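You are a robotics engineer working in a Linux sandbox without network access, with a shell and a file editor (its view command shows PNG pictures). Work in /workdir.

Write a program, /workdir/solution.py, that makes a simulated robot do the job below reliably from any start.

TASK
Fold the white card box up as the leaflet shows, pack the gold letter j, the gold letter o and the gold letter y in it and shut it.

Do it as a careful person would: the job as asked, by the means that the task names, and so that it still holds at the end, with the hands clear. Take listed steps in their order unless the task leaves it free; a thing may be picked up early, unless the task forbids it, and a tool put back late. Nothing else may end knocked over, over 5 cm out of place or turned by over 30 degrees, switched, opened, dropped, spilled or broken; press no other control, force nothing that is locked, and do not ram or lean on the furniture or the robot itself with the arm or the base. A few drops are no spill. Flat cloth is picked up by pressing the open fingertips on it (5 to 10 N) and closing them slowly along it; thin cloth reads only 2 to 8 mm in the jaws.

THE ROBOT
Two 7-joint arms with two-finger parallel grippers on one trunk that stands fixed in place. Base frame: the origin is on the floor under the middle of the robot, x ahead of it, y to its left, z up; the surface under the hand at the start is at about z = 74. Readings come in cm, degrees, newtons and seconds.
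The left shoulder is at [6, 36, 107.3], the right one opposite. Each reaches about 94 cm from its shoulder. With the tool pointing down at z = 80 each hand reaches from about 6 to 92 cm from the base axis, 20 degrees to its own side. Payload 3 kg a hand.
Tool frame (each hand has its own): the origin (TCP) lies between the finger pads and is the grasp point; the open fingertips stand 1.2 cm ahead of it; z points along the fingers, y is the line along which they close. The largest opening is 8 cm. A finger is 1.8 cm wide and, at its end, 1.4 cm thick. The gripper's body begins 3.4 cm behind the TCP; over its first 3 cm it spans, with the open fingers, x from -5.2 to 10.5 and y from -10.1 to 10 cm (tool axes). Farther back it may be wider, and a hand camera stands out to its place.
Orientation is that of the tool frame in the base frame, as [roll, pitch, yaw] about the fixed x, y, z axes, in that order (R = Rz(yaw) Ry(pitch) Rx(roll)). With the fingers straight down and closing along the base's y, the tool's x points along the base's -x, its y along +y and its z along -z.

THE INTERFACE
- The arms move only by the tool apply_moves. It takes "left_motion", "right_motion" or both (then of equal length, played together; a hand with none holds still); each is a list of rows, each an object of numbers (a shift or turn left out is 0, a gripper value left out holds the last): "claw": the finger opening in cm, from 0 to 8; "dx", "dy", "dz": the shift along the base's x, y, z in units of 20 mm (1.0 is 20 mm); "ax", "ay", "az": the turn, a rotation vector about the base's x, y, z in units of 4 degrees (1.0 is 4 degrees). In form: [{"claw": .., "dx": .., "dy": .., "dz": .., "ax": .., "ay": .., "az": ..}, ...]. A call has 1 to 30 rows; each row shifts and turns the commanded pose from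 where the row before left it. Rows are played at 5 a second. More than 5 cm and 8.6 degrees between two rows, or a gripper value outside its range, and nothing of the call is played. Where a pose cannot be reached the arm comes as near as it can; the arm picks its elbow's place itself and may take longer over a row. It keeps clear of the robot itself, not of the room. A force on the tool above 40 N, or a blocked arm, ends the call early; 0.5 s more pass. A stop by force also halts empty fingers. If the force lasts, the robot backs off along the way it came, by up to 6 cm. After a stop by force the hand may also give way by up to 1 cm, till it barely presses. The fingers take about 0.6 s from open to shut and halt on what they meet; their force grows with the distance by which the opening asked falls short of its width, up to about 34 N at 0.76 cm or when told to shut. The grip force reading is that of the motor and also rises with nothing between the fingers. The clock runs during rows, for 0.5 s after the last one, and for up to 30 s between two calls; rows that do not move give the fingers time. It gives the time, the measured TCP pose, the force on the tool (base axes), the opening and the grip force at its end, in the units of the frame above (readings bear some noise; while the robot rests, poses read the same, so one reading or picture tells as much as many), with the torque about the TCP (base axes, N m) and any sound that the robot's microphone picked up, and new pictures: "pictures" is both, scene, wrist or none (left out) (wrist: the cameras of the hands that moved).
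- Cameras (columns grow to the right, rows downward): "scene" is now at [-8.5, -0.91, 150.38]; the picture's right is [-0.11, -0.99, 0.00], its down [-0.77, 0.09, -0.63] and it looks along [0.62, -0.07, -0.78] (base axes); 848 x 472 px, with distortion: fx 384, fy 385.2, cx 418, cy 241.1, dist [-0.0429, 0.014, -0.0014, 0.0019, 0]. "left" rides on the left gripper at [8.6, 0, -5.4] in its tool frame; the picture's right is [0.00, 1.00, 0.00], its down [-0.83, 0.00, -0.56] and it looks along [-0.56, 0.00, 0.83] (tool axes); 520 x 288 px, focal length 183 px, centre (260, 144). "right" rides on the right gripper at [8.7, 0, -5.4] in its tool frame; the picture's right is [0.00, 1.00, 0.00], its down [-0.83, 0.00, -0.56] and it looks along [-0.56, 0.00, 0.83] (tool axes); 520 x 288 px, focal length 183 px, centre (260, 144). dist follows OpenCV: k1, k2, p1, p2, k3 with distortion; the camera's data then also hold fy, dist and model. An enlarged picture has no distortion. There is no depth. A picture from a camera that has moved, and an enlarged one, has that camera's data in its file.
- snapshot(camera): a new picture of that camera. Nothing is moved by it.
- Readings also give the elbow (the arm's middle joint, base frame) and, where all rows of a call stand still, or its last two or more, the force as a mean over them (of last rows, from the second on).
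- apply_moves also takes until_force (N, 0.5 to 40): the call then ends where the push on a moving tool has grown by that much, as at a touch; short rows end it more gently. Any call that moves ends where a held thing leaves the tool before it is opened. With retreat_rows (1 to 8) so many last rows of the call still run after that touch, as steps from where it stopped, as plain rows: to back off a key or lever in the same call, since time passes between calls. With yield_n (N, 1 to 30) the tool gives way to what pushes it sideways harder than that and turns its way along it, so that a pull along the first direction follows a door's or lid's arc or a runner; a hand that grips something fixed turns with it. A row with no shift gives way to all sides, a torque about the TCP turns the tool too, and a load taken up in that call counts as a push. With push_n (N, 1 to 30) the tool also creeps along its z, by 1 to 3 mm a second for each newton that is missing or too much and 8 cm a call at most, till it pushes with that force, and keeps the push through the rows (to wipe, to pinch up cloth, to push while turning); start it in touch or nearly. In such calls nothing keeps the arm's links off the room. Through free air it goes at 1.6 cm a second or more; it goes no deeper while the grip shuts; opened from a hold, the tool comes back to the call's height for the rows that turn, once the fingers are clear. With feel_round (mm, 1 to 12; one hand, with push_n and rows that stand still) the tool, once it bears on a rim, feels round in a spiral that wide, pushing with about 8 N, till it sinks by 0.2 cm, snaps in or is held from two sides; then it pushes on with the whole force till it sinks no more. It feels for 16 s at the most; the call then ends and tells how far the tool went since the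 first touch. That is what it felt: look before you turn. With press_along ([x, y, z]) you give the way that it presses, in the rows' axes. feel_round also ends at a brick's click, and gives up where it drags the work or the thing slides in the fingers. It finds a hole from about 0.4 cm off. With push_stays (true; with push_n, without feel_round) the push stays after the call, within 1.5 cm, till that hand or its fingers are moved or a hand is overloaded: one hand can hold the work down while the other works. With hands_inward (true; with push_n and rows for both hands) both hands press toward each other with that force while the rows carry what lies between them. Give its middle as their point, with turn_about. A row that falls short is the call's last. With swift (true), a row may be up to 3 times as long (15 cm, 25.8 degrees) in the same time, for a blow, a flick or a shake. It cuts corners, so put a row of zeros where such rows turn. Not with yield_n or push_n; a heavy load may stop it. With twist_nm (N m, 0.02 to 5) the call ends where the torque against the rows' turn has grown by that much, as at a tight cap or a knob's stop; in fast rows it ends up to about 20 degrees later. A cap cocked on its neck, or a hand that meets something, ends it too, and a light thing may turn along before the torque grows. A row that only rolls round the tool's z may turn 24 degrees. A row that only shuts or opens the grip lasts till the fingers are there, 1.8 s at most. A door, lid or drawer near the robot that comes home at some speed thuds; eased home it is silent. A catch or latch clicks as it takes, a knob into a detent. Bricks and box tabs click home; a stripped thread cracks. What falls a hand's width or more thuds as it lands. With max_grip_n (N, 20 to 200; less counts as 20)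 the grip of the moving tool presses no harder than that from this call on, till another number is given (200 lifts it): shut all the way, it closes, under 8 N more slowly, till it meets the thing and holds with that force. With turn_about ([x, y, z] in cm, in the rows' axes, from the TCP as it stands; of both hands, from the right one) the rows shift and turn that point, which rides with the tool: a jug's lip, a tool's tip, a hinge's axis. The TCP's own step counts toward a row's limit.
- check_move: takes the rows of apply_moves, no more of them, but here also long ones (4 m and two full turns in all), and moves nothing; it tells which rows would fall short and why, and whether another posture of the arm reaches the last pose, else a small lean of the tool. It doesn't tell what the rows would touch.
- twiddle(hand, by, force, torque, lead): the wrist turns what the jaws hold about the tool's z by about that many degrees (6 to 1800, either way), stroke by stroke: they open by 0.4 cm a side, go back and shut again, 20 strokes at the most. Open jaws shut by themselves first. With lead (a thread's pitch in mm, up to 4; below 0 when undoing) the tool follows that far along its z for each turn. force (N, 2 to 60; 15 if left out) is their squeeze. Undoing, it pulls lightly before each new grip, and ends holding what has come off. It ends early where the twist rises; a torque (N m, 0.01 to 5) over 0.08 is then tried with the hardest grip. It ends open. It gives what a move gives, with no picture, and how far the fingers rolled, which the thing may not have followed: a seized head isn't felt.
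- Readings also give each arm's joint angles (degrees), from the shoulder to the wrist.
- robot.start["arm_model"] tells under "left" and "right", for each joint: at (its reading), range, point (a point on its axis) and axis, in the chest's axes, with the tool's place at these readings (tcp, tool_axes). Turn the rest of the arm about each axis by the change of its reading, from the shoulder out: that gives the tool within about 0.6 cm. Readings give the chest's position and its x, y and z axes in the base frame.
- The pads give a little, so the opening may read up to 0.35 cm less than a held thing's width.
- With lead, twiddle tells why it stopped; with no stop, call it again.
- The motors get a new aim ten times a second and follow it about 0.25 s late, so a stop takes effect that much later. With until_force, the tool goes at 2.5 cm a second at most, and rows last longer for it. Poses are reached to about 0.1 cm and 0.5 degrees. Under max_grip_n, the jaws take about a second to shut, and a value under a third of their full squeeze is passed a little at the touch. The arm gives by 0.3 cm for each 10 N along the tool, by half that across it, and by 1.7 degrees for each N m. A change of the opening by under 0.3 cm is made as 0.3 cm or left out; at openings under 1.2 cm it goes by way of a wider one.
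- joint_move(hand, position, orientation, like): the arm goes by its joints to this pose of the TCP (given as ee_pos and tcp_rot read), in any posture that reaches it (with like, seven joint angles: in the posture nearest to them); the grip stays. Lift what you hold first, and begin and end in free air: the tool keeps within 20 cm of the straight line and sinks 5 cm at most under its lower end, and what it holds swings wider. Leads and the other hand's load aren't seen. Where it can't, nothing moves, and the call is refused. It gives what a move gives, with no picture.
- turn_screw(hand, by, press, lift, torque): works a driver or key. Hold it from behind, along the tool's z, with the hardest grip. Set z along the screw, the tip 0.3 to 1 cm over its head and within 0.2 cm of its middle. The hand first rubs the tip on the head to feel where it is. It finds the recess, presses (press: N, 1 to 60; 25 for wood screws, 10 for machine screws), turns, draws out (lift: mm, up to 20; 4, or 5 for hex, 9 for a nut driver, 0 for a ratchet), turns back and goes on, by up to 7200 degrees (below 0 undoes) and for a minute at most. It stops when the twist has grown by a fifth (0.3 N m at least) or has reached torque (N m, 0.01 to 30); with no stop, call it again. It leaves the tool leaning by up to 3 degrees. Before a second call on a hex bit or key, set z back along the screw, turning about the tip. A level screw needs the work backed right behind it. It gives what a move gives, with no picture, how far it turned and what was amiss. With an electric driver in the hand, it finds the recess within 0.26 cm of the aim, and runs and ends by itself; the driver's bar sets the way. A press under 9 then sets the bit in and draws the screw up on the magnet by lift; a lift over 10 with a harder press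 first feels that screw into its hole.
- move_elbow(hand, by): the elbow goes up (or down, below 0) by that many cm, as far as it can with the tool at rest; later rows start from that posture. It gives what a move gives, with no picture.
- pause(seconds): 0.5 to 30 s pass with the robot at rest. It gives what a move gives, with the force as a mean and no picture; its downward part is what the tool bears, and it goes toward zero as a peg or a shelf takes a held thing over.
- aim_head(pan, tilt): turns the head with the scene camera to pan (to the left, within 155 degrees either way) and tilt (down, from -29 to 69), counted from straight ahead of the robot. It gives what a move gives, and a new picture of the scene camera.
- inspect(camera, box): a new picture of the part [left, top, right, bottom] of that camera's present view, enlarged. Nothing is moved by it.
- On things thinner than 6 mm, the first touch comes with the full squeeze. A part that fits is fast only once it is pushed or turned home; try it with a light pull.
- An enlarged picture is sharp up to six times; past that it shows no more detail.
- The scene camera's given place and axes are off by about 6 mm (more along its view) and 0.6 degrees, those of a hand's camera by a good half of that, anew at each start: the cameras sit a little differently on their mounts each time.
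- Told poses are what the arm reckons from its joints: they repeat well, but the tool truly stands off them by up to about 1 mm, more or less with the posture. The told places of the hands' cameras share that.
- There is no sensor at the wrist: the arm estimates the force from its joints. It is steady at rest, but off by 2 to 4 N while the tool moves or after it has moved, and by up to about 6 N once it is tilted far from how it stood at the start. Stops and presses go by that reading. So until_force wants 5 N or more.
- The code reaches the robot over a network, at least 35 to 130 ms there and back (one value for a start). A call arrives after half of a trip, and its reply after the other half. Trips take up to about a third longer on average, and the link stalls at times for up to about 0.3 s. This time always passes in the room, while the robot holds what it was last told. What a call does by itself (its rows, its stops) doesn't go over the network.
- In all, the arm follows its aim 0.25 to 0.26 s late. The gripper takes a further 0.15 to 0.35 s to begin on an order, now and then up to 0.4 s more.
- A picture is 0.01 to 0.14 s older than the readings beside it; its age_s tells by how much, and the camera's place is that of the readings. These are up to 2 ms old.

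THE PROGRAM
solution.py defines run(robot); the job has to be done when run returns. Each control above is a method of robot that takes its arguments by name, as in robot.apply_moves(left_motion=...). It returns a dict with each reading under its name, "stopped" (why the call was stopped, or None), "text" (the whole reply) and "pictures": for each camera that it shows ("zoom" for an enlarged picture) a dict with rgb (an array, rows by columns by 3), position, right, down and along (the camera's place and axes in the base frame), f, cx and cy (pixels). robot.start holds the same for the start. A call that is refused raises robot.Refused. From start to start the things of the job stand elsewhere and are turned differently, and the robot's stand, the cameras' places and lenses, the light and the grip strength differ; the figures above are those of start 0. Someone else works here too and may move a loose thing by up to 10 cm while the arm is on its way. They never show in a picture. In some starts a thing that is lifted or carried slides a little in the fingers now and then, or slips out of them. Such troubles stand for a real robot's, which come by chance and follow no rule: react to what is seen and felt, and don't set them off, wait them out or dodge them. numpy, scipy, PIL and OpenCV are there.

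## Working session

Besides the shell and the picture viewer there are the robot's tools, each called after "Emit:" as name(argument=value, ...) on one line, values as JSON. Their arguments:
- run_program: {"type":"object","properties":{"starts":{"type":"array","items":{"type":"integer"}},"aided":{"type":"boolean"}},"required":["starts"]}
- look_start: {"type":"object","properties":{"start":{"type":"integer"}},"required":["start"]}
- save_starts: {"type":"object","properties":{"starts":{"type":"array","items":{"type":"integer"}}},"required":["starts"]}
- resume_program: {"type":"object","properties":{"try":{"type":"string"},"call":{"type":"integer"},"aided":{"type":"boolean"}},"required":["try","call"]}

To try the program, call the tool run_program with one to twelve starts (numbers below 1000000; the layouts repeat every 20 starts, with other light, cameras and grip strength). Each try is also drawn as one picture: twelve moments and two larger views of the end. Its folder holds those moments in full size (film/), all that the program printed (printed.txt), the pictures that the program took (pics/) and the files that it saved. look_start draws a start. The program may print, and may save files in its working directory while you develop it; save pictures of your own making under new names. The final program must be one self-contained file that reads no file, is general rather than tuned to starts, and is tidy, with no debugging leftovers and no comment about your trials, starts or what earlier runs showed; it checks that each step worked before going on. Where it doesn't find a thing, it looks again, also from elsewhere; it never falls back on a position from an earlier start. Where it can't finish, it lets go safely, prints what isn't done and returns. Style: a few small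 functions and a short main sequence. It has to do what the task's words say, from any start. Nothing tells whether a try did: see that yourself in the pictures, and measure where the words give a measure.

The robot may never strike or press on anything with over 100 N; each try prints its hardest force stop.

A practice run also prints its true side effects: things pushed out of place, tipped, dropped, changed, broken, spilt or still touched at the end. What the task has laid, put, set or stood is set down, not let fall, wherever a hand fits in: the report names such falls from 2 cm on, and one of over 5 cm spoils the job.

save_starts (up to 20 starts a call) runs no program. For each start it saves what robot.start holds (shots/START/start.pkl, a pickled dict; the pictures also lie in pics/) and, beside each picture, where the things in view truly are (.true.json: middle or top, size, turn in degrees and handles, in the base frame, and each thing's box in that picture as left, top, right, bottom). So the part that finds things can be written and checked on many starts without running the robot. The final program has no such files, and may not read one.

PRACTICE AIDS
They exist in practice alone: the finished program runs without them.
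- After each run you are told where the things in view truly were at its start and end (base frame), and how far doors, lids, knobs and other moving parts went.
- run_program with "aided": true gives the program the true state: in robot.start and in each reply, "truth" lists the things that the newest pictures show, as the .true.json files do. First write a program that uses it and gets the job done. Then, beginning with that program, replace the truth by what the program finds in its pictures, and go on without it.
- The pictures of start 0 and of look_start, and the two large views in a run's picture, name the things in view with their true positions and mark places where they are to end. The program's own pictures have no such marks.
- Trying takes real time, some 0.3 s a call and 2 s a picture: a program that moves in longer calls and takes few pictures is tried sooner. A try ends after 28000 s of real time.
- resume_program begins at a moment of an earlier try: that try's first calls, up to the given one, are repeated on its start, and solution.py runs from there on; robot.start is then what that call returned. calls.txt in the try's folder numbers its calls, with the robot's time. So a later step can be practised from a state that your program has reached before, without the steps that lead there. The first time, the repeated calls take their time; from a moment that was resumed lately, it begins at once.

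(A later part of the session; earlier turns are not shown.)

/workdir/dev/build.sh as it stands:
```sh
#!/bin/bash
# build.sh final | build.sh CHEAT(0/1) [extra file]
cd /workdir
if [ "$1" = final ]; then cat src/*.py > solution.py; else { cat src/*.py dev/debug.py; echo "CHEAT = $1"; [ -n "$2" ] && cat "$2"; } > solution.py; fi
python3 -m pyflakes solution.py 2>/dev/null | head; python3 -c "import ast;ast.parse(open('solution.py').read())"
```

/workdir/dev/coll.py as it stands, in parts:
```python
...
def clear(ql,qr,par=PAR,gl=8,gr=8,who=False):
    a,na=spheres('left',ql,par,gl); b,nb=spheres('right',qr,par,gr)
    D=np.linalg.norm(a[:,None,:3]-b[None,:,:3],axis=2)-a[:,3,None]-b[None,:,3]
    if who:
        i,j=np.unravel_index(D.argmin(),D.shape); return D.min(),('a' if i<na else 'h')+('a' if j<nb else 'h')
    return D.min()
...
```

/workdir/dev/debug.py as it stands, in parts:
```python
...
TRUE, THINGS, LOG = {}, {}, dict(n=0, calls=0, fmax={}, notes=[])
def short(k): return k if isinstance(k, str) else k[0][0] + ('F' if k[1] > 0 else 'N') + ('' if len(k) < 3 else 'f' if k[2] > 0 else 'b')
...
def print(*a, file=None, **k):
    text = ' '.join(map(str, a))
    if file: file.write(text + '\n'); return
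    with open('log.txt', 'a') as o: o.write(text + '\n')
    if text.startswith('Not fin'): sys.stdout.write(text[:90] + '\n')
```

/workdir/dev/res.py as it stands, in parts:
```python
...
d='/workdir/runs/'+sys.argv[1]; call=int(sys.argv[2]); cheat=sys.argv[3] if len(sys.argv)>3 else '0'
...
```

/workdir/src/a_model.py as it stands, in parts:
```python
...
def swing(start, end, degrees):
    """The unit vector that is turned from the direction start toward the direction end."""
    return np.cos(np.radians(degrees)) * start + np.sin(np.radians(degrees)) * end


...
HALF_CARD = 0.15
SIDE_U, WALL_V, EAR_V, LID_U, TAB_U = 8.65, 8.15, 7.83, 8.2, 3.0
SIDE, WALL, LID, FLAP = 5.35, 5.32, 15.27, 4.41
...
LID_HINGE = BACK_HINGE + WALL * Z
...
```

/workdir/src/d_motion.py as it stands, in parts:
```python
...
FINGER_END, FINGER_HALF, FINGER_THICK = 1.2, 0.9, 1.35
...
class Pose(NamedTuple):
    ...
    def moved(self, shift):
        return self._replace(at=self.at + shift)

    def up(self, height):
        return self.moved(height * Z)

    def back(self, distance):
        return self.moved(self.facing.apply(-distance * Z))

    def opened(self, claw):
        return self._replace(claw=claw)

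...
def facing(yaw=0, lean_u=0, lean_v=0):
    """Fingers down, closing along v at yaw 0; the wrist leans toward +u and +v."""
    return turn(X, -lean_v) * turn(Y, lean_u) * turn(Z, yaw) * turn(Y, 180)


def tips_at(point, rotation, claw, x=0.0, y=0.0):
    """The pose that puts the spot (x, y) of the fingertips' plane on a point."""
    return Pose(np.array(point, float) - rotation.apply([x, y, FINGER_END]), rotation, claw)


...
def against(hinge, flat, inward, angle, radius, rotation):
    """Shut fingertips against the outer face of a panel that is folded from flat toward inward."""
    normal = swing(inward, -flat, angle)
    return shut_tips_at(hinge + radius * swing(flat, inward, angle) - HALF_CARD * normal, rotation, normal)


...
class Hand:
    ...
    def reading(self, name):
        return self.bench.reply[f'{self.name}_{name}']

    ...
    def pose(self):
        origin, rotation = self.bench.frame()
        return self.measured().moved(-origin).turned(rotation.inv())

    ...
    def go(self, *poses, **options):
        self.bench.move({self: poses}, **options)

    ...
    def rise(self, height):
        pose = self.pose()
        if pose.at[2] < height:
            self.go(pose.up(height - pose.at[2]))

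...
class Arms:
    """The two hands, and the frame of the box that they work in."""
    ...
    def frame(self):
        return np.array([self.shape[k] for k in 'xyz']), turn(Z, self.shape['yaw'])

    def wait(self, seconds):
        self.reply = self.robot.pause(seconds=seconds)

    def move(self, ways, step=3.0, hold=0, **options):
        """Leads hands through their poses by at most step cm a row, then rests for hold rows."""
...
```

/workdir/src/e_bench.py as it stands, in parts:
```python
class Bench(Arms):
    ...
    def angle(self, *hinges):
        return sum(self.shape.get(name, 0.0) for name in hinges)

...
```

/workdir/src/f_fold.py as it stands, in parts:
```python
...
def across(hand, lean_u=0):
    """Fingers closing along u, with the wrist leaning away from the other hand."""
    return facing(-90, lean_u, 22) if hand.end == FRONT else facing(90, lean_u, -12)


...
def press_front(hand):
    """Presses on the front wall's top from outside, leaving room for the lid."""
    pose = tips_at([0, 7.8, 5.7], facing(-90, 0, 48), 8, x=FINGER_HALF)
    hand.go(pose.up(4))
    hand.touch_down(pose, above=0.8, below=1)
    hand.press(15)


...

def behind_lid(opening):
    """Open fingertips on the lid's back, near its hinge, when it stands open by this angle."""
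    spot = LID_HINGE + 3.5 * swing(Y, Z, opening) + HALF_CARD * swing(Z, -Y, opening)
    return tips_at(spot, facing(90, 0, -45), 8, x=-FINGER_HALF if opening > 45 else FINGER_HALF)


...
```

```bash
cd /workdir; cat runs/074_start30/log.txt; cat runs/074_start30/trace.txt | cut -c1-220; python3 dev/log.py 072 all 30 23 | cut -c1-200
```

```text
349 0.0 5.3 61.3 86.0 85.3 90.1 88.8 60.8 -16.5 [-0.05  8.12 11.09]
353 0.0 5.3 61.3 86.0 85.3 90.1 88.8 60.8 -16.5 [-0.01  8.11  7.97]
357 0.0 5.3 61.3 86.0 85.3 90.1 88.8 60.8 -16.5 [-0.01  8.16  7.22]
361 0.0 5.3 61.3 86.0 85.3 90.1 88.8 60.8 -16.5 [-0.04  8.09  7.16]
365 29.1 5.3 61.3 86.0 85.3 90.1 88.8 60.8 -16.5 [ -0.1  -27.51   7.22]
369 81.2 12.7 62.4 86.0 85.3 90.1 88.8 60.8 -16.5 [-0.07 -9.7  17.89]
373 86.9 10.2 62.4 86.0 85.2 90.1 88.8 60.8 -16.5 [-0.02 -9.8   7.6 ]
377 90.5 54.3 62.4 88.2 86.9 90.1 88.9 60.9 -16.5 [ 0.   -5.6   9.04]
381 90.5 50.3 62.3 88.0 86.5 90.1 88.9 60.9 -16.1 [ 0.02 13.   14.74]
385 90.5 58.1 62.3 88.2 87.0 90.1 88.9 60.9 -16.1 [ 0.   -5.22  8.73]
389 89.4 62.1 113.8 88.2 87.1 90.1 88.9 60.9 -16.2 [0.01 7.39 9.38]
393 90.5 66.9 109.7 88.2 87.2 90.1 88.9 60.9 -16.2 [-0.07  7.98  7.48] [ 0.02 -5.03  8.28]
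397 90.3 72.9 65.5 88.1 87.4 90.1 88.9 60.9 -16.2 [1.000e-02 5.000e+00 1.247e+01]
401 89.8 88.1 15.6 88.1 87.9 90.1 89.1 60.9 -16.3 [-0.03  4.94  7.61]
405 89.8 88.1 15.5 88.1 87.9 90.0 89.1 60.9 -16.3 [-0.04 -4.93 13.  ]
346 m:1258 l [61.4  -8.44 86.24] F[-1  1 -2] g7.81/0.1 q[-21  68  61 104 -19  20 -67]
350 m:1258 l [61.44 -8.45 83.12] F[0 2 0] g7.81/0.1 q[-19  71  59 103 -20  19 -68]
354 m:1258 l [61.44 -8.4  82.37] F[0 1 1] g7.81/0.1 q[-19  72  59 102 -20  19 -69]
358 m:1258 l [61.41 -8.47 82.31] F[-3  2 16] g7.81/0.2 q[-19  72  59 102 -20  19 -69]
362 m:1258 r [ 58.28 -43.93  82.37] F[-4 -2  1] g8.0/0.0 q[-93  84  73 120 -46  55 -80]
366 m:1258 r [ 59.84 -26.19  93.04] F[-4 -2  1] g8.0/0.0 q[-80  77  82 129 -46  44 -59]
370 m:1258 r [ 59.88 -26.29  82.75] F[-4 -1  1] g8.0/0.1 q[-76  81  70 126 -52  37 -63]
374 m:1258 r [ 60.27 -22.11  84.19] F[-4 -5  2] g8.0/0.1 q[-71  80  70 126 -53  35 -58]
378 m:1258 l [61.89 -3.58 89.89] F[1 2 0] g7.81/0.0 q[-18  50  56 106 -21  32 -57]
382 m:1258 r [ 60.3  -21.73  83.88] F[-4 -2  4] g8.0/0.1 q[-70  80  70 126 -54  34 -58]
386 m:1258 l [61.4  -9.17 84.53] F[ 1  2 -1] g7.81/0.1 q[ -2  54  45  96 -26  34 -48]
390 m:1258 l [61.37 -8.58 82.63] F[-1  3 -2] g7.81/0.3 q[ -2  55  44  96 -26  32 -49] r [ 60.34 -21.55  83.43] F[-5 -3 11] g8.0/0.0 q[-70  80  70 125 -54  34 -58]
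394 m:1258 l [ 61.19 -11.55  87.62] F[1 1 0] g7.81/0.0 q[  0  52  46  93 -24  37 -47]
398 m:1258 l [ 61.15 -11.61  82.76] F[-1  1  3] g7.81/0.0 q[  2  57  43  92 -26  34 -48]
402 m:1258 r [ 60.28 -21.44  88.15] F[-4 -1 -2] g8.0/0.0 q[-72  77  75 127 -50  36 -56]
23
12 t33 survey z75.18 a198  mv 1.4,-1.0,1 err -0.12 0.00 0.1  search -1.3,0.8,-1 search -1.4,0.9,-1
18 t50 look a193  mv 0.0,-0.0,-0 err -0.10 0.05 0.2 
32 t79 lift_side a203 sF=27 mv 0.1,-0.2,-0 err -0.07 0.02 0.1 
47 t111 lift_side a202 sN=25 mv 0.2,-0.0,-0 err -0.12 0.08 0.4  rF13@peel:547
58 t142 stand_side a162 sN=84 mv 0.5,-0.1,1 err -0.04 0.07 0.6  rF14@stand_side:586
69 t172 stand_side a164 sF=85 mv -0.1,-0.2,-1 err -0.07 0.04 0.0  rF14@stand_side:586
81 t201 fold_ear a172 eNf=86 mv -0.0,0.1,-0 err -0.12 0.01 -0.1 
93 t229 fold_ear a210 eNb=90 mv 0.2,-0.0,1 err -0.11 0.06 -0.4 
105 t257 fold_ear a248 eFf=86 mv -0.0,-0.2,0 err -0.05 0.05 0.2 
117 t285 fold_ear a292 eFb=88 mv 0.0,-0.2,-0 err -0.09 0.05 0.1 
133 t319 lift_inner_wall a291 front=-0 rim=29 inner=4 mv 0.2,-0.3,1 err -0.02 0.02 -0.3 
146 t352 raise_front_wall a183 front=43 rim=32 inner=4 mv 0.2,-0.1,0 err -0.11 -0.10 0.3  lF18@raise_front_wall:649
170 t404 lock_front_wall a247 front=90 rim=88 inner=91 mv 0.3,0.1,-0 err -0.06 -0.00 0.2 rim:72/88 inner:99/91 lF19@lock_front_wall:675 lock_front_wall:673 heard: click, click
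177 t419 look a210  mv 0.1,0.1,0 err -0.02 -0.14 0.1 rim:71/88 inner:102/92 eNf:84/90
194 t457 raise_lid a274 back=35 lid=7 mv 0.1,-0.3,-0 err -0.13 0.00 0.2 rim:69/87 inner:103/92 eNf:84/90
207 t487 fold_wing a265 back=35 lid=5 wF=55 mv 0.1,-0.3,-0 err -0.10 -0.12 0.1 rim:66/86 inner:103/93 eNf:84/90
220 t518 fold_wing a293 back=35 lid=6 wN=54 mv 0.2,-0.2,-0 err -0.05 -0.08 -0.0 rim:66/86 inner:105/94 eNf:85/90
230 t545 look a293  mv 0.2,-0.0,0 err -0.10 0.00 0.2 rim:64/85 inner:104/94 eNf:84/90
244 t578 fold_flap a332 back=35 lid=7 flap=62 mv 0.1,-0.3,-0 err -0.06 -0.07 0.3 rim:63/84 inner:105/95 back:9/35
260 t615 crease_wing a353 back=-0 lid=3 wF=88 mv -0.0,-0.2,-0 err -0.02 -0.05 0.0 rim:61/84 inner:105/95 wN:48/54 eNf:84/90 rF13@crease_wing:830
276 t652 crease_wing a317 back=-0 lid=3 wN=85 mv 0.3,-0.2,1 err -0.02 -0.07 0.2 rim:58/84 inner:107/96 wN:79/85 rF18@crease_wing:830
290 t688 raise_folded_lid a363 back=0 lid=6 mv 0.0,0.2,-0 err -0.07 0.01 -0.1 rim:56/87 inner:109/92 back:26/0
291 j 21.1,24.1,195 true 21.1,24.1,0.8,193 t0 yaw-90
292 j 21.1,24.1,192 true 21.1,24.1,0.8,193 t0 yaw-5
304 j -1.8,3.7,90 true -1.7,3.7,1.1,88 t0 yaw-90 pick_letter:1046 stopped in row 4 (left hand): the held thing left the tool; th pick_letter:1046 stopped in row 1 (left hand): the held thing left the 
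305 o 28.9,29.7,351 true 28.9,29.7,0.8,354 t0 yaw-90
306 o 28.9,29.6,354 true 28.9,29.7,0.8,354 t0 yaw-99
316 o -1.5,-3.9,282 true -1.4,-3.8,1.1,90 t0 yaw-90 grip 3.48/6.8
317 y -0.9,30.1,72 true -0.8,30.1,0.8,71 t0 yaw-90
318 y -0.8,30.1,72 true -0.8,30.1,0.8,71 t0 yaw-198
328 y 4.6,-0.6,180 true 4.6,-0.4,1.1,180 t0 yaw-90 pick_letter:1046 stopped in row 5 (left hand): the held thing left the tool; th grip 1.02/14.9
329 t787 look a332 back=26 lid=6 mv 0.1,-0.0,0 err -0.10 0.00 -0.2 rim:53/87 inner:109/92 eNf:84/90
346 t830 shut_lid a270 back=74 lid=34 mv 0.3,0.4,0 err -0.12 0.08 0.5 rim:52/88 inner:109/92 back:44/74 lid:39/34 flap:63/81 rF13@shut_lid:882
367 t886 shut_lid a128 back=88 lid=94 mv 0.1,0.1,-0 err -0.26 -0.13 0.5 rim:50/88 inner:109/91 flap:69/86 search -5.5,0.3,-1
30
12 t34 survey z75.15 a220  mv 0.7,-0.2,-1 err -0.08 -0.02 0.2  search -0.6,0.1,1 search -0.8,0.1,1
18 t50 look a225  mv 0.1,0.2,-0 err -0.10 -0.04 -0.1 
32 t78 lift_side a206 sF=26 mv 0.1,-0.2,0 err -0.05 0.06 0.0  park:465 left   row 4 (row 4: the arm would meet the other arm; short by 1.2 cm and 0.0 degrees)
47 t110 lift_side a229 sN=28 mv 0.0,0.0,-0 err -0.03 0.01 0.0 
58 t141 stand_side a210 sN=84 mv 0.5,-0.1,1 err -0.06 0.05 0.2  rF16@stand_side:586
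69 t172 stand_side a199 sF=85 mv -0.2,-0.1,-0 err -0.05 -0.01 -0.5  rF14@stand_side:586
81 t201 fold_ear a211 eNf=87 mv 0.1,0.2,0 err -0.04 -0.06 -0.2 
93 t228 fold_ear a245 eNb=88 mv 0.0,0.1,0 err -0.04 -0.10 -0.0 
105 t256 fold_ear a280 eFf=86 mv 0.0,-0.0,0 err 0.01 -0.08 0.1 
117 t284 fold_ear a308 eFb=87 mv -0.0,-0.0,-0 err -0.02 -0.05 0.4 
133 t317 lift_inner_wall a334 front=0 rim=29 inner=4 mv 0.2,0.0,-0 err -0.11 0.16 0.5 
146 t349 raise_front_wall a262 front=43 rim=30 inner=4 mv 0.5,-0.0,-0 err -0.08 -0.16 0.3 front:90/43 rim:56/30
164 t384 lock_front_wall a220 front=90 rim=80 inner=99 mv 0.3,0.1,-0 err -0.02 -0.14 0.1 rim:73/80 eNf:83/90 lock_front_wall:675 heard: click, click lock_front_wall:679 left   row 2 (row 2: the arm wo
171 t399 look a214  mv 0.1,0.1,0 err -0.04 -0.03 -0.4 rim:70/80
188 t438 raise_lid a252 back=34 lid=6 mv 0.1,0.0,-1 err -0.07 -0.03 0.5 rim:67/80
201 t469 fold_wing a257 back=34 lid=3 wF=55 mv 0.2,0.1,1 err -0.06 -0.00 -0.4 rim:66/80
214 t500 fold_wing a267 back=34 lid=3 wN=54 mv 0.1,-0.1,-1 err -0.02 0.06 0.4 rim:64/80 inner:104/99 wN:49/54
224 t528 look a279  mv 0.2,0.0,1 err -0.02 0.01 -0.2 rim:63/80 inner:105/99 wN:49/54
238 t561 fold_flap a342 back=33 lid=6 flap=64 mv 0.1,0.0,0 err -0.05 0.01 -0.1 rim:59/79 inner:106/100 back:9/33 wN:49/54 eNf:84/90
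254 t597 crease_wing a328 back=-0 lid=2 wF=86 mv -0.0,-0.2,-1 err -0.07 -0.04 0.2 rim:57/79 inner:108/100 wN:48/54 eNf:84/90 rF13@crease_wing:830
270 t634 crease_wing a295 back=-0 lid=2 wN=82 mv 0.4,-0.0,2 err -0.04 0.06 -0.0 rim:54/79 inner:109/100 wN:75/82 eNf:83/90 rF22@crease_wing:830
286 t670 crease_wing a275 back=-0 lid=2 wN=85 mv 0.3,-0.0,1 err -0.07 -0.06 0.5 rim:52/78 inner:111/101 wN:80/85 eNf:83/90 rF19@crease_wing:830
300 t705 raise_folded_lid a323 back=0 lid=5 mv 0.1,-0.0,-0 err -0.07 -0.03 0.1 rim:51/80 inner:114/99 back:29/0 eNf:83/90
301 j 19.8,30.9,255 true 19.7,30.8,0.8,255 t0 yaw-90
302 j 19.8,30.8,255 true 19.7,30.8,0.8,255 t0 yaw-125
312 j -2.2,3.5,270 true -2.1,3.5,1.1,268 t0 yaw-90 grip 5.44/8.3
313 o 5.5,21.3,348 true 5.4,21.4,0.8,166 t0 yaw-90
314 o 5.4,21.3,348 true 5.4,21.4,0.8,166 t0 yaw-102
323 o -1.3,-3.7,276 true -1.2,-3.6,1.1,268 t0 yaw-90 grip 3.44/7.2
324 y -10.2,16.1,288 true -10.4,16.0,0.8,287 t0 yaw-90
325 y -10.4,15.9,288 true -10.4,16.0,0.8,287 t0 yaw-90
While packing the letter y: it slipped out of the fingers
333 y None true -7.0,17.7,0.8,284 t0 yaw-90 grip 5.04/6.3 carry_letter:1061 stopped in row 8 (left hand): the held thing left the tool; th
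334 y -6.9,17.8,282 true -7.0,17.7,0.8,284 t0 yaw-90
335 y -6.9,17.8,282 true -7.0,17.7,0.8,284 t0 yaw-60
344 y 4.5,-0.2,180 true 4.4,-0.1,1.1,182 t0 yaw-90 grip 5.24/7.9
345 t817 look a269 back=29 lid=5 mv 0.1,0.0,-0 err -0.05 -0.03 0.0 rim:51/80 inner:115/99 eNf:84/90
366 t874 shut_lid a74 back=85 lid=70 mv -0.0,0.7,-0 err -0.02 0.07 -0.0 rim:51/82 inner:116/97 flap:60/27 wN:80/87 rF14@shut_lid:882 search -0.8,-0.0,1
387 t932 shut_lid a-91 back=85 lid=69 mv 0.2,-2.5,0 err 0.09 2.98 -0.7 rim:51/82 inner:116/97 back:68/85 lid:77/69 flap:61/31 eFf:84/90 wN:80/87 eNf:80/90 search -10.9,0.2,6
408 t990 shut_lid a22 back=84 lid=66 mv 0.2,-2.2,-0 err 0.02 -0.00 0.3 rim:50/82 inner:116/97 back:72/84 lid:77/66 flap:61/31 eFf:83/90 wN:81/87 eNf:82/90 search -0.7,0.6,1
While trying to shut lid: stopped in row 10 (right hand): the force on the tool passed its limit at 44 N (the readings are from after the stop); the commanded pose is now the measured one
421 t1017 shut_lid a202 back=52 lid=54 mv 0.4,-1.8,-0 err -0.08 -0.00 -0.4 rim:50/82 inner:116/97 flap:60/39 eFf:83/90 eNf:84/90 swing_lid_over:862 stopped in row 10 (right hand): the force on the too
Not finished: could not shut lid
```

```bash
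cd /workdir; grep -E "^(33[0-9]|34[0-9]|35[0-9]|36[0-9]) " runs/072_start23/trace.txt | cut -c1-170; ls runs/072_start23 runs/072_start23/film; ls runs/072_start23/pics | tail -12
```

```text
330 press_front:719 l [ 54.38 -14.    86.34] F[-1  0  2] g7.94/0.1 q[-23  84  70 106 -79  22 -14]
331 press_front:720 l [ 54.36 -13.97  83.15] F[-4  0  2] g7.94/0.0 q[-21  84  65 104 -78  17 -15]
332 press_front:720 l [ 54.38 -13.96  82.29] F[-3  0  3] g7.94/0.1 q[-20  84  64 104 -78  16 -16]
333 press_front:721 l [ 54.38 -13.95  82.26] F[-4  1 14] g7.96/0.7 q[-20  85  64 104 -78  16 -16]
334 swing_lid_over:860 r [ 56.04 -49.31  82.29] F[2 1 2] g7.96/0.1 q[-95  81  73 115 -41  66 -93]
335 swing_lid_over:861 r [ 55.13 -31.52  92.89] F[2 0 1] g7.96/0.0 q[-90  75  84 133 -39  54 -73]
336 swing_lid_over:862 r [ 55.18 -31.67  82.62] F[ 1 -2  2] g7.96/0.1 q[-85  78  70 130 -45  46 -78]
337 swing_lid_over:863 r [ 55.11 -27.59  84.16] F[ 3 -2  4] g7.97/0.1 q[-82  77  72 132 -46  43 -73]
338 shut_lid:879 l [54.08 -9.16 89.98] F[-2  1 -2] g7.94/0.1 q[-26  67  72 112 -67  37 -12]
339 shut_lid:880 r [ 55.   -27.07  83.73] F[3 1 6] g7.97/0.1 q[-81  77  71 132 -46  42 -72]
340 shut_lid:881 l [ 54.27 -14.43  84.48] F[-3  4 -1] g7.94/0.1 q[-12  70  66 100 -68  42 -10]
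341 shut_lid:882 l [ 54.23 -13.86  82.63] F[-2  3 -1] g7.97/0.7 q[-12  71  64 100 -69  40 -10] r [ 54.97 -26.9   83.32] F[-1 -1 13] g7.94/0.2 q[-80  77  70 132 -47  41 -7
342 shut_lid:884 l [ 54.39 -16.7   87.61] F[-3  7 -2] g7.96/0.9 q[ -9  69  68  96 -65  45 -11]
343 shut_lid:885 l [ 54.54 -16.49  84.85] F[-2  4  2] g7.96/0.5 q[ -9  71  66  96 -67  42 -11]
344 shut_lid:886 r [ 55.39 -28.12  88.64] F[2 0 1] g7.96/0.1 q[-84  74  77 133 -42  46 -72]
345 park:465 l [ 54.6  -16.46  87.05] F[-2  0  0] g7.94/0.1 q[-10  69  67  97 -66  44 -11]
346 park:466 l [53.97 -8.04 97.09] F[-2  0  1] g7.94/0.1 q[-20  55  77 103 -55  64 -14] r [ 55.93 -47.08 100.13] F[ 1  0 -1] g7.96/0.0 q[-100   51   95  126  -47   69  -7
347 press_front:719 l [ 54.41 -13.47  86.17] F[-4  1  1] g7.94/0.0 q[-22  80  66 107 -75  17 -14]
348 press_front:720 l [ 54.4  -13.5   83.03] F[-4  2  1] g7.94/0.0 q[-20  82  63 105 -76  14 -14]
349 press_front:720 l [ 54.42 -13.48  82.3 ] F[-3  1  3] g7.94/0.0 q[-20  82  62 105 -76  14 -15]
350 press_front:721 l [ 54.44 -13.46  82.26] F[-2  1 14] g7.94/0.0 q[-20  82  62 105 -76  13 -15]
351 swing_lid_over:860 r [ 56.6  -49.03  82.32] F[1 1 2] g7.96/0.1 q[-94  81  72 115 -40  65 -94]
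352 swing_lid_over:861 r [ 55.48 -31.23  92.93] F[1 0 2] g7.96/0.0 q[-90  74  83 133 -38  52 -74]
353 swing_lid_over:862 r [ 55.52 -31.37  82.73] F[ 2 -1  5] g7.97/0.2 q[-84  78  70 130 -44  45 -78]
354 swing_lid_over:863 r [ 55.22 -27.09  84.13] F[0 0 3] g7.96/0.0 q[-81  76  71 132 -45  41 -74]
355 shut_lid:879 l [54.04 -8.75 89.93] F[-2  2  1] g7.94/0.1 q[-26  66  71 113 -66  36 -13]
356 shut_lid:880 r [ 55.2  -26.79  83.72] F[3 0 6] g7.94/0.1 q[-80  76  70 132 -45  40 -73]
357 shut_lid:881 l [ 54.46 -13.93  84.54] F[-1  2  0] g7.94/0.0 q[-12  68  64 101 -66  40 -10]
358 shut_lid:882 l [ 54.39 -13.41  82.76] F[-1  2  1] g7.94/0.1 q[-12  69  63 101 -68  39 -10] r [ 55.17 -26.58  83.12] F[0 0 5] g7.97/0.3 q[-80  77  70 132 -45  40 -73]
359 shut_lid:884 l [ 54.55 -16.45  87.76] F[-2  1  0] g7.94/0.0 q[ -9  67  67  97 -64  44 -11]
360 shut_lid:885 l [ 54.57 -16.37  81.87] F[-4  2  2] g7.94/0.0 q[ -6  71  62  95 -67  40 -10]
361 shut_lid:886 r [ 55.11 -26.56  88.03] F[1 0 1] g7.96/0.1 q[-83  74  76 134 -42  42 -72]
362 park:465 l [ 54.58 -16.35  87.27] F[-1  1  0] g7.94/0.0 q[ -9  68  66  97 -64  44 -11]
363 park:466 l [54.05 -7.61 97.28] F[-2  2 -2] g7.94/0.0 q[-21  54  77 104 -54  63 -14] r [ 56.38 -46.51 100.09] F[ 2  1 -1] g7.96/0.0 q[-98  51  95 126 -46  69 -74]
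367 park:466 l [49.14 -7.13 97.14] F[-1  2  0] g7.94/0.1 q[-27  64  88 112 -66  70  -6] r [ 50.32 -46.03 100.21] F[ 2  2 -2] g7.96/0.2 q[-104   77  105  134  -63   87  -6
runs/072_start23:
calls.txt
film
film.png
letter25.pkl
letter26.pkl
letter27.pkl
letter28.pkl
letter29.pkl
letter30.pkl
letter31.pkl
letter32.pkl
letter33.pkl
log.txt
look03.pkl
look04.pkl
look05.pkl
look06.pkl
look07.pkl
look08.pkl
look09.pkl
look10.pkl
look11.pkl
look12.pkl
look13.pkl
look14.pkl
look15.pkl
look16.pkl
look17.pkl
look18.pkl
look19.pkl
look20.pkl
look21.pkl
look22.pkl
look23.pkl
look24.pkl
look34.pkl
look35.pkl
look37.pkl
pics
printed.txt
search01.pkl
search02.pkl
search36.pkl
solution.py
trace.txt

runs/072_start23/film:
00_0s.png
01_37s.png
02_79s.png
03_104s.png
04_152s.png
05_220s.png
06_307s.png
07_426s.png
08_596s.png
09_697s.png
10_819s.png
11_886s.png
396_right.json
396_right.png
414_left.json
414_left.png
414_right.json
414_right.png
417_scene.json
417_scene.png
418_left.json
418_left.png
418_right.json
418_right.png
```

```bash
cd /workdir
python3 - <<'EOF'
p='/workdir/src/f_fold.py'
s=open(p).read()
i=s.index('def behind_lid(')
s=s[:i]+'''def behind_lid(opening, radius=7.0):
    """Open fingertips on the lid's back, at a radius from its hinge, when it stands open by this angle."""
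    spot = LID_HINGE + radius * swing(Y, Z, opening) + HALF_CARD * swing(Z, -Y, opening)
    return tips_at(spot, facing(90, 0, -45), 8, x=-FINGER_HALF if opening > 45 else FINGER_HALF)


def swing_lid_over(hand):
    """Reaches under the raised lid, pushes it upright and then tips it over the box."""
    def at(point):
        return tips_at(point, facing(90, 0, -45), 8, x=-FINGER_HALF)

    hand.go(at([0, -38, 20]), at([0, -36, 10]), at([0, -26, 7]))
    hand.go(*[at(-WALL_V * Y + 17.6 * swing(-Y, Z, angle)) for angle in np.linspace(26, 90, 9)], step=1.5)
    hand.go(at([0, -8.3, 7.3]), step=1, hold=10)
    hand.go(*[behind_lid(opening, 3.5) for opening in (90, 75, 60, 50, 42, 35)], behind_lid(35), step=0.4, hold=2)


def shut_lid(bench):
    """The right hand lowers the lid while the left one steers the flap in; then it is pressed home."""
    left, right = bench.hands

    def on_flap_face(opening, angle, radius=2.9):
        along = swing(Y, Z, opening)
        return against(LID_HINGE + LID * along, along, swing(-Z, Y, opening), angle, radius, across(left)).opened(8)

    def above(v, z, lean=22):
        return tips_at([0, v, z], facing(-90, 0, lean), 8, x=FINGER_HALF)

    press_front(left)
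    swing_lid_over(right)
    left.go(above(8.3, 6.3, 48), above(13, 7, 48), above(13, 14, 30))
    right.go(behind_lid(22), step=0.3)
    left.go(*[on_flap_face(24, angle) for angle in (40, 60, 75, 90, 100, 110)], step=0.8, hold=1)
    bench.move({left: [on_flap_face(18, 110), on_flap_face(13, 106, 2.6)],
                right: [behind_lid(16), behind_lid(11), behind_lid(6)]}, step=0.4, hold=1)
    left.go(above(10, 7), above(10, 11), above(5.5, 11))
    left.go(above(5.5, 5.2), step=0.3, until_force=15)
    right.rise(13)
'''
open(p,'w').write(s)
EOF
cat > dev/shutlog.txt <<'EOF'
_m = Arms.move
def m(s, *a, **k):
    _m(s, *a, **k)
    s.robot.snapshot(camera='scene')
    o, R = s.frame(); d = R.inv().apply([TRUE['x'] - o[0], TRUE['y'] - o[1], 0])
    print(LOG['calls'], *['%s=%.0f' % (short(k), TRUE[k]) for k in ('back', 'lid', 'flap', ('wing', 1), ('wing', -1), 'rim')], 'dv %.2f' % d[1], *[f"{h.name[0]} {np.round(h.pose().at[1:], 2)} F{np.round(h.reading('contact_force')).astype(int)}" for h in a[0]], *LOG['notes']); LOG['notes'].clear()
Arms.move = m
EOF
(cat dev/shutlog.txt; echo "shut_lid(bench); bench.park(); bench.wait(20); bench.park()") | python3 dev/res.py 072_start30 345
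```

```text
345 t817 look a269 back=29 lid=5 mv 0.1,0.0,-0 err -0.05 -0.03 0.0 rim:51/80 inn
```

Emit:
resume_program(try="072_start30", call=345, aided=true)

```text
start 30: the program ran to its end; ended at 887 s after 38 calls; force stops 0; side effects: none; picture: runs/075_start30/film.png
truly, at the start (base frame, cm): white card box middle [68.0, -19.8, 75.3], turned -174.0 degrees; gold letter j middle [82.9, 12.5, 76.0], turned -110.0 degrees; white card box inside top [68.0, -19.9, 75.5], turned -174.0 degrees; gold letter o middle [67.8, 4.3, 76.0], turned 161.0 degrees; gold letter y middle [51.9, 0.1, 76.0], turned -76.0 degrees; white card box right back ear middle [57.9, -31.7, 75.3], turned to 0.0 degrees (shut 90.0, open 0.0); white card box right side middle [56.7, -21.0, 75.3], turned to -0.0 degrees (shut 90.0, open 0.0); white card box right lid wing middle [60.1, -42.2, 75.3], turned to 0.0 degrees (shut 90.0, open 0.0); white card box back wall middle [69.1, -30.5, 75.3], turned to -0.0 degrees (shut 90.0, open 0.0); white card box right front ear middle [55.6, -10.3, 75.3], turned to -0.0 degrees (shut 90.0, open 0.0); white card box lid middle [70.2, -40.8, 75.3], turned to 0.0 degrees (shut 90.0, open 0.0); white card box inner wall middle [66.1, -3.1, 75.3], turned to -0.0 degrees (shut 90.0, open 0.0); red t-shirt middle [86.0, 32.5, 77.6], its own corners (two of the hem, then the upper outer ends) [[85.6, 40.4, 74.5], [86.4, 33.2, 74.5], [76.2, 27.6, 74.5], [93.7, 38.0, 74.5]], the middle of its top edge [83.7, 24.1, 74.9], 20% lying open; white card box front wall middle [66.8, -9.0, 75.3], turned to -0.0 degrees (shut 90.0, open 0.0); shirt basket middle [85.1, 32.8, 78.0], turned -180.0 degrees; white card box wall top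 middle [66.5, -6.0, 75.3], turned to -0.0 degrees (shut 90.0, open 0.0)
truly, at the end (base frame, cm): white card box middle [60.9, -17.7, 75.3], turned 175.0 degrees; gold letter j middle [59.0, -14.1, 76.3], turned -97.0 degrees; gold letter y middle [65.2, -18.2, 76.3], turned 178.0 degrees; white card box lid flap middle [61.6, -9.5, 85.7], turned to 1.9 degrees (shut 90.0, open 0.0); white card box wall top middle [61.5, -9.9, 80.7], turned to 83.8 degrees (shut 90.0, open 0.0); white card box front wall middle [61.6, -9.6, 78.0], turned to 89.5 degrees (shut 90.0, open 0.0); white card box lid middle [60.8, -18.9, 82.9], turned to 76.8 degrees (shut 90.0, open 0.0); white card box right lid wing middle [52.6, -17.3, 81.1], turned to 87.6 degrees (shut 90.0, open 0.0); white card box right side middle [52.2, -17.0, 78.0], turned to 89.2 degrees (shut 90.0, open 0.0); white card box left side middle [69.5, -18.5, 78.0], turned to 90.0 degrees (shut 90.0, open 0.0); white card box back wall middle [60.2, -26.0, 78.0], turned to 86.0 degrees (shut 90.0, open 0.0); packing board middle [79.1, -21.3, 74.6], turned -84.0 degrees; box leaflet middle [94.6, -19.6, 88.5], turned -84.0 degrees
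truly, parts that move: white card box right back ear turns from 90 (shut) to 0 (open) degrees: 0 at the start, 0 to 91.2 on the way, 89.3 at the end; white card box right side turns from 90 (shut) to 0 (open) degrees: -0 at the start, -0 to 89.2 on the way, 89.2 at the end; white card box right lid wing turns from 90 (shut) to 0 (open) degrees: 0 at the start, 0 to 87.9 on the way, 87.6 at the end; white card box back wall turns from 90 (shut) to 0 (open) degrees: -0 at the start, -0 to 90.5 on the way, 86 at the end; white card box right front ear turns from 90 (shut) to 0 (open) degrees: -0 at the start, -0 to -0 on the way, -0 at the end; white card box lid turns from 90 (shut) to 0 (open) degrees: 0 at the start, 0 to 90 on the way, 76.8 at the end; white card box inner wall turns from 90 (shut) to 0 (open) degrees: -0 at the start, -0 to 98.9 on the way, 95.4 at the end; white card box front wall turns from 90 (shut) to 0 (open) degrees: -0 at the start, -0 to 90.3 on the way, 89.5 at the end
```

```bash
cd /workdir; cat runs/075_start30/log.txt
```

```text
347 back=29 lid=5 flap=61 wF=86 wN=85 rim=80 dv 0.04 l [ 8.12 11.09] F[-1  1 -2]
349 back=29 lid=5 flap=61 wF=86 wN=85 rim=80 dv 0.04 l [8.11 7.93] F[-1  1 -1]
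351 back=29 lid=5 flap=61 wF=86 wN=85 rim=80 dv 0.04 l [8.13 7.22] F[0 1 1]
353 back=29 lid=5 flap=61 wF=86 wN=85 rim=80 dv 0.04 l [8.09 7.19] F[-3  2 15]
355 back=29 lid=5 flap=61 wF=86 wN=85 rim=80 dv 0.04 r [-27.52   7.22] F[-5 -1  0]
357 back=81 lid=13 flap=62 wF=86 wN=85 rim=80 dv 0.04 r [-9.73 17.92] F[-3 -2 -1]
359 back=87 lid=10 flap=62 wF=86 wN=85 rim=81 dv 0.04 r [-9.83  7.57] F[-3 -2  2]
362 back=90 lid=54 flap=62 wF=88 wN=87 rim=84 dv 0.14 r [-2.71 11.1 ] F[-4 -3  0]
364 back=90 lid=52 flap=62 wF=88 wN=87 rim=84 dv 0.44 l [12.78 14.83] F[ 0  1 -1]
366 back=90 lid=65 flap=62 wF=88 wN=87 rim=84 dv 0.55 r [-1.89  9.78] F[-4 -2  3]
368 back=90 lid=71 flap=76 wF=88 wN=87 rim=84 dv -1.15 l [7.55 9.94] F[-1  3  0]
370 back=90 lid=84 flap=53 wF=88 wN=88 rim=84 dv -1.25 l [8.09 7.37] F[1 0 1] r [-1.41  7.92] F[-5 -1  4]
372 back=90 lid=84 flap=51 wF=88 wN=88 rim=84 dv -1.25 l [ 5.23 12.38] F[-1  1  1]
374 back=90 lid=89 flap=-7 wF=88 wN=88 rim=84 dv -1.25 l [5.12 7.42] F[-3  2 13]
376 back=89 lid=90 flap=-21 wF=88 wN=88 rim=84 dv -1.25 r [-1.38 12.96] F[-3 -1 -1]
378 back=86 lid=77 flap=2 wF=88 wN=88 rim=84 dv -1.15 l [ 5.2  12.07] F[0 0 0]
380 back=86 lid=77 flap=2 wF=88 wN=88 rim=84 dv -1.15 l [14.03 21.99] F[0 0 0] r [-24.93  24.93] F[-1  0 -1]
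383 back=86 lid=77 flap=2 wF=88 wN=88 rim=84 dv -1.15 l [14.04 21.98] F[0 0 0] r [-24.93  24.93] F[-2  0 -1]
```

```bash
cd /workdir
python3 - <<'EOF'
p='/workdir/src/f_fold.py'
s=open(p).read()
i=s.index('def behind_lid(')
s=s[:i]+'''def astride_lid(opening, play=0.0, yaw=0):
    """One fingertip holds the lid open by this angle, and the other stands behind the back wall with some play."""
    run = 8 * np.cos(np.radians(30)) - HALF_CARD - play
    spot = LID_HINGE + run * Y + (run * np.tan(np.radians(opening)) + HALF_CARD) * Z
    return tips_at(spot, facing(yaw, 0, -30), 8, y=4 * np.cos(np.radians(yaw)))


def swing_lid_over(hand):
    """Reaches under the raised lid, pushes it upright, tips it over the box and gets astride its hinge."""
    def at(point, x=-FINGER_HALF):
        return tips_at(point, facing(90, 0, -45), 8, x=x)

    def behind(opening):
        return at(LID_HINGE + 3.5 * swing(Y, Z, opening) + HALF_CARD * swing(Z, -Y, opening),
                  FINGER_HALF * np.sign(45 - opening))

    hand.go(at([0, -38, 20]), at([0, -36, 10]), at([0, -26, 7]))
    hand.go(*[at(-WALL_V * Y + 17.6 * swing(-Y, Z, angle)) for angle in np.linspace(26, 90, 9)], step=1.5)
    hand.go(at([0, -8.3, 7.3]), step=1, hold=10)
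    hand.go(*map(behind, (90, 75, 60, 50, 42, 35)), *[astride_lid(36, 1.2, yaw) for yaw in (90, 60, 30, 0)],
            step=0.4, hold=2)


def shut_lid(bench):
    """The right hand lowers the lid while the left one steers the flap in; then it is pressed home."""
    left, right = bench.hands

    def on_flap_face(opening, angle, radius=3.0):
        along = swing(Y, Z, opening)
        return against(LID_HINGE + LID * along, along, swing(-Z, Y, opening), angle, radius, across(left)).opened(8)

    def above(v, z, lean=22):
        return tips_at([0, v, z], facing(-90, 0, lean), 8, x=FINGER_HALF)

    press_front(left)
    swing_lid_over(right)
    left.go(above(8.3, 6.3, 48), above(13, 7, 48), above(13, 14, 30))
    right.go(astride_lid(29, 1), astride_lid(23), step=0.3)
    left.go(*[on_flap_face(24, angle) for angle in (40, 60, 75, 90, 100, 110)], step=0.8, hold=1)
    bench.move({left: [on_flap_face(18, 110), on_flap_face(13, 106, 2.6)],
                right: [astride_lid(16), astride_lid(11), astride_lid(6)]}, step=0.4, hold=1)
    left.go(above(11, 7), above(13, 12))
    right.go(astride_lid(-6), step=0.2, until_force=14)
    bench.wait(3)
    right.go(right.pose().moved(-0.5 * Y).up(1), right.pose().back(8))
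'''
open(p,'w').write(s)
EOF
python3 dev/fake2.py 10 12 16 3 2>&1 | cut -c1-600
(cat dev/shutlog.txt; echo "shut_lid(bench); bench.park(); bench.wait(20); bench.park()") | python3 dev/res.py 072_start30 345
```

```text
10 (68,-20) arms 0.1@lock_front_wallhh 1.1@parkha 1.4@parkhh | leaf 1.1@pull_closerr | reach 1.0@fold_earl | joint -1.4@raise_folded_lidl2 -1.4@shut_lidl2 1.9@parkl2
12 (43,-17) arms 0.1@lock_front_wallhh 1.4@parkhh | leaf 1.2@pull_closerr | reach 15.7@fold_earl | joint -6.1@lock_front_walll7 -0.5@fold_wingr2 2.6@fold_earr4 2.8@stand_sider4 3.9@parkr4
16 (68,-10) arms 0.1@lock_front_wallhh 1.4@parkhh | leaf 1.1@pull_closerr | reach 2.9@lift_sider | joint -3.9@raise_folded_lidl2 -3.9@shut_lidl2 -0.8@parkl2
3 (63,-24) arms 0.1@lock_front_wallhh 1.4@parkhh | leaf 1.1@pull_closerr | reach 1.7@fold_wingr | joint 1.7@fold_wingr2
345 t817 look a269 back=29 lid=5 mv 0.1,0.0,-0 err -0.05 -0.03 0.0 rim:51/80 inn
```

Emit:
resume_program(try="072_start30", call=345, aided=true)

```text
start 30: the program ran to its end; ended at 892 s after 39 calls; force stops 0; side effects: none; picture: runs/076_start30/film.png
truly, at the start (base frame, cm): white card box middle [68.0, -19.8, 75.3], turned -174.0 degrees; gold letter j middle [82.9, 12.5, 76.0], turned -110.0 degrees; white card box inside top [68.0, -19.9, 75.5], turned -174.0 degrees; gold letter o middle [67.8, 4.3, 76.0], turned 161.0 degrees; gold letter y middle [51.9, 0.1, 76.0], turned -76.0 degrees; white card box right back ear middle [57.9, -31.7, 75.3], turned to 0.0 degrees (shut 90.0, open 0.0); white card box right side middle [56.7, -21.0, 75.3], turned to -0.0 degrees (shut 90.0, open 0.0); white card box right lid wing middle [60.1, -42.2, 75.3], turned to 0.0 degrees (shut 90.0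, open 0.0); white card box back wall middle [69.1, -30.5, 75.3], turned to -0.0 degrees (shut 90.0, open 0.0); white card box right front ear middle [55.6, -10.3, 75.3], turned to -0.0 degrees (shut 90.0, open 0.0); white card box lid middle [70.2, -40.8, 75.3], turned to 0.0 degrees (shut 90.0, open 0.0); white card box inner wall middle [66.1, -3.1, 75.3], turned to -0.0 degrees (shut 90.0, open 0.0); red t-shirt middle [86.0, 32.5, 77.6], its own corners (two of the hem, then the upper outer ends) [[85.6, 40.4, 74.5], [86.4, 33.2, 74.5], [76.2, 27.6, 74.5], [93.7, 38.0, 74.5]], the middle of its top edge [83.7, 24.1, 74.9], 20% lying open; white card box front wall middle [66.8, -9.0, 75.3], turned to -0.0 degrees (shut 90.0, open 0.0); shirt basket middle [85.1, 32.8, 78.0], turned -180.0 degrees; white card box wall top middle [66.5, -6.0, 75.3], turned to -0.0 degrees (shut 90.0, open 0.0)
truly, at the end (base frame, cm): white card box wall top middle [61.6, -8.6, 80.7], turned to 84.0 degrees (shut 90.0, open 0.0); white card box front wall middle [61.6, -8.3, 78.0], turned to 89.5 degrees (shut 90.0, open 0.0); white card box inner wall middle [61.6, -9.0, 78.1], turned to 95.1 degrees (shut 90.0, open 0.0); white card box lid flap middle [61.5, -9.4, 77.8], turned to 85.1 degrees (shut 90.0, open 0.0); white card box lid middle [60.8, -17.1, 80.3], turned to 94.7 degrees (shut 90.0, open 0.0); white card box right side middle [52.3, -15.6, 78.0], turned to 89.7 degrees (shut 90.0, open 0.0); white card box left side middle [69.5, -17.2, 78.0], turned to 90.0 degrees (shut 90.0, open 0.0); white card box back wall middle [60.2, -24.7, 78.0], turned to 87.7 degrees (shut 90.0, open 0.0); packing board middle [79.1, -21.3, 74.6], turned -84.0 degrees; box leaflet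 middle [94.6, -19.6, 88.5], turned -84.0 degrees
truly, parts that move: white card box right back ear turns from 90 (shut) to 0 (open) degrees: 0 at the start, 0 to 91.5 on the way, 89.6 at the end; white card box right side turns from 90 (shut) to 0 (open) degrees: -0 at the start, -0 to 89.7 on the way, 89.7 at the end; white card box right lid wing turns from 90 (shut) to 0 (open) degrees: 0 at the start, 0 to 88.1 on the way, 88.1 at the end; white card box back wall turns from 90 (shut) to 0 (open) degrees: -0 at the start, -0 to 90.5 on the way, 87.7 at the end; white card box right front ear turns from 90 (shut) to 0 (open) degrees: -0 at the start, -0 to -0 on the way, -0 at the end; white card box lid turns from 90 (shut) to 0 (open) degrees: 0 at the start, 0 to 94.7 on the way, 94.7 at the end; white card box inner wall turns from 90 (shut) to 0 (open) degrees: -0 at the start, -0 to 98.9 on the way, 95.1 at the end; white card box front wall turns from 90 (shut) to 0 (open) degrees: -0 at the start, -0 to 90.3 on the way, 89.5 at the end
```

```bash
cd /workdir; tail -n +7 runs/076_start30/log.txt
```

```text
359 back=87 lid=10 flap=62 wF=86 wN=85 rim=81 dv 0.04 r [-9.81  7.54] F[-4 -1  1]
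362 back=90 lid=54 flap=62 wF=88 wN=87 rim=84 dv 0.14 r [-6.62  8.74] F[-2 -1  0]
364 back=90 lid=53 flap=62 wF=88 wN=87 rim=84 dv 0.44 l [12.89 14.76] F[-1  2  0]
366 back=90 lid=62 flap=62 wF=88 wN=87 rim=84 dv 1.26 r [-5.38  7.57] F[-3 -2  2]
368 back=90 lid=67 flap=109 wF=88 wN=87 rim=84 dv 0.05 l [7.49 9.8 ] F[-1  5  1]
370 back=87 lid=86 flap=95 wF=88 wN=88 rim=84 dv -0.05 l [8.18 7.33] F[0 4 1] r [-5.58  5.53] F[-4 -7  5]
372 back=87 lid=86 flap=92 wF=88 wN=88 rim=84 dv 0.24 l [12.6  13.41] F[ 1  0 -2]
374 back=88 lid=95 flap=92 wF=88 wN=88 rim=84 dv 0.14 r [-5.36  4.29] F[-5 -2 12]
377 back=88 lid=95 flap=85 wF=88 wN=88 rim=84 dv 0.14 r [-9.39 11.16] F[-3  0 -1]
379 back=88 lid=95 flap=85 wF=88 wN=88 rim=84 dv 0.14 r [-9.4  11.98] F[-4  0 -1]
381 back=88 lid=95 flap=85 wF=88 wN=88 rim=84 dv 0.14 l [14.04 21.97] F[0 2 0] r [-24.95  24.99] F[-2  0  0]
384 back=88 lid=95 flap=85 wF=88 wN=88 rim=84 dv 0.14 l [14.05 21.97] F[0 2 0] r [-24.94  24.98] F[-2  0  0]
```

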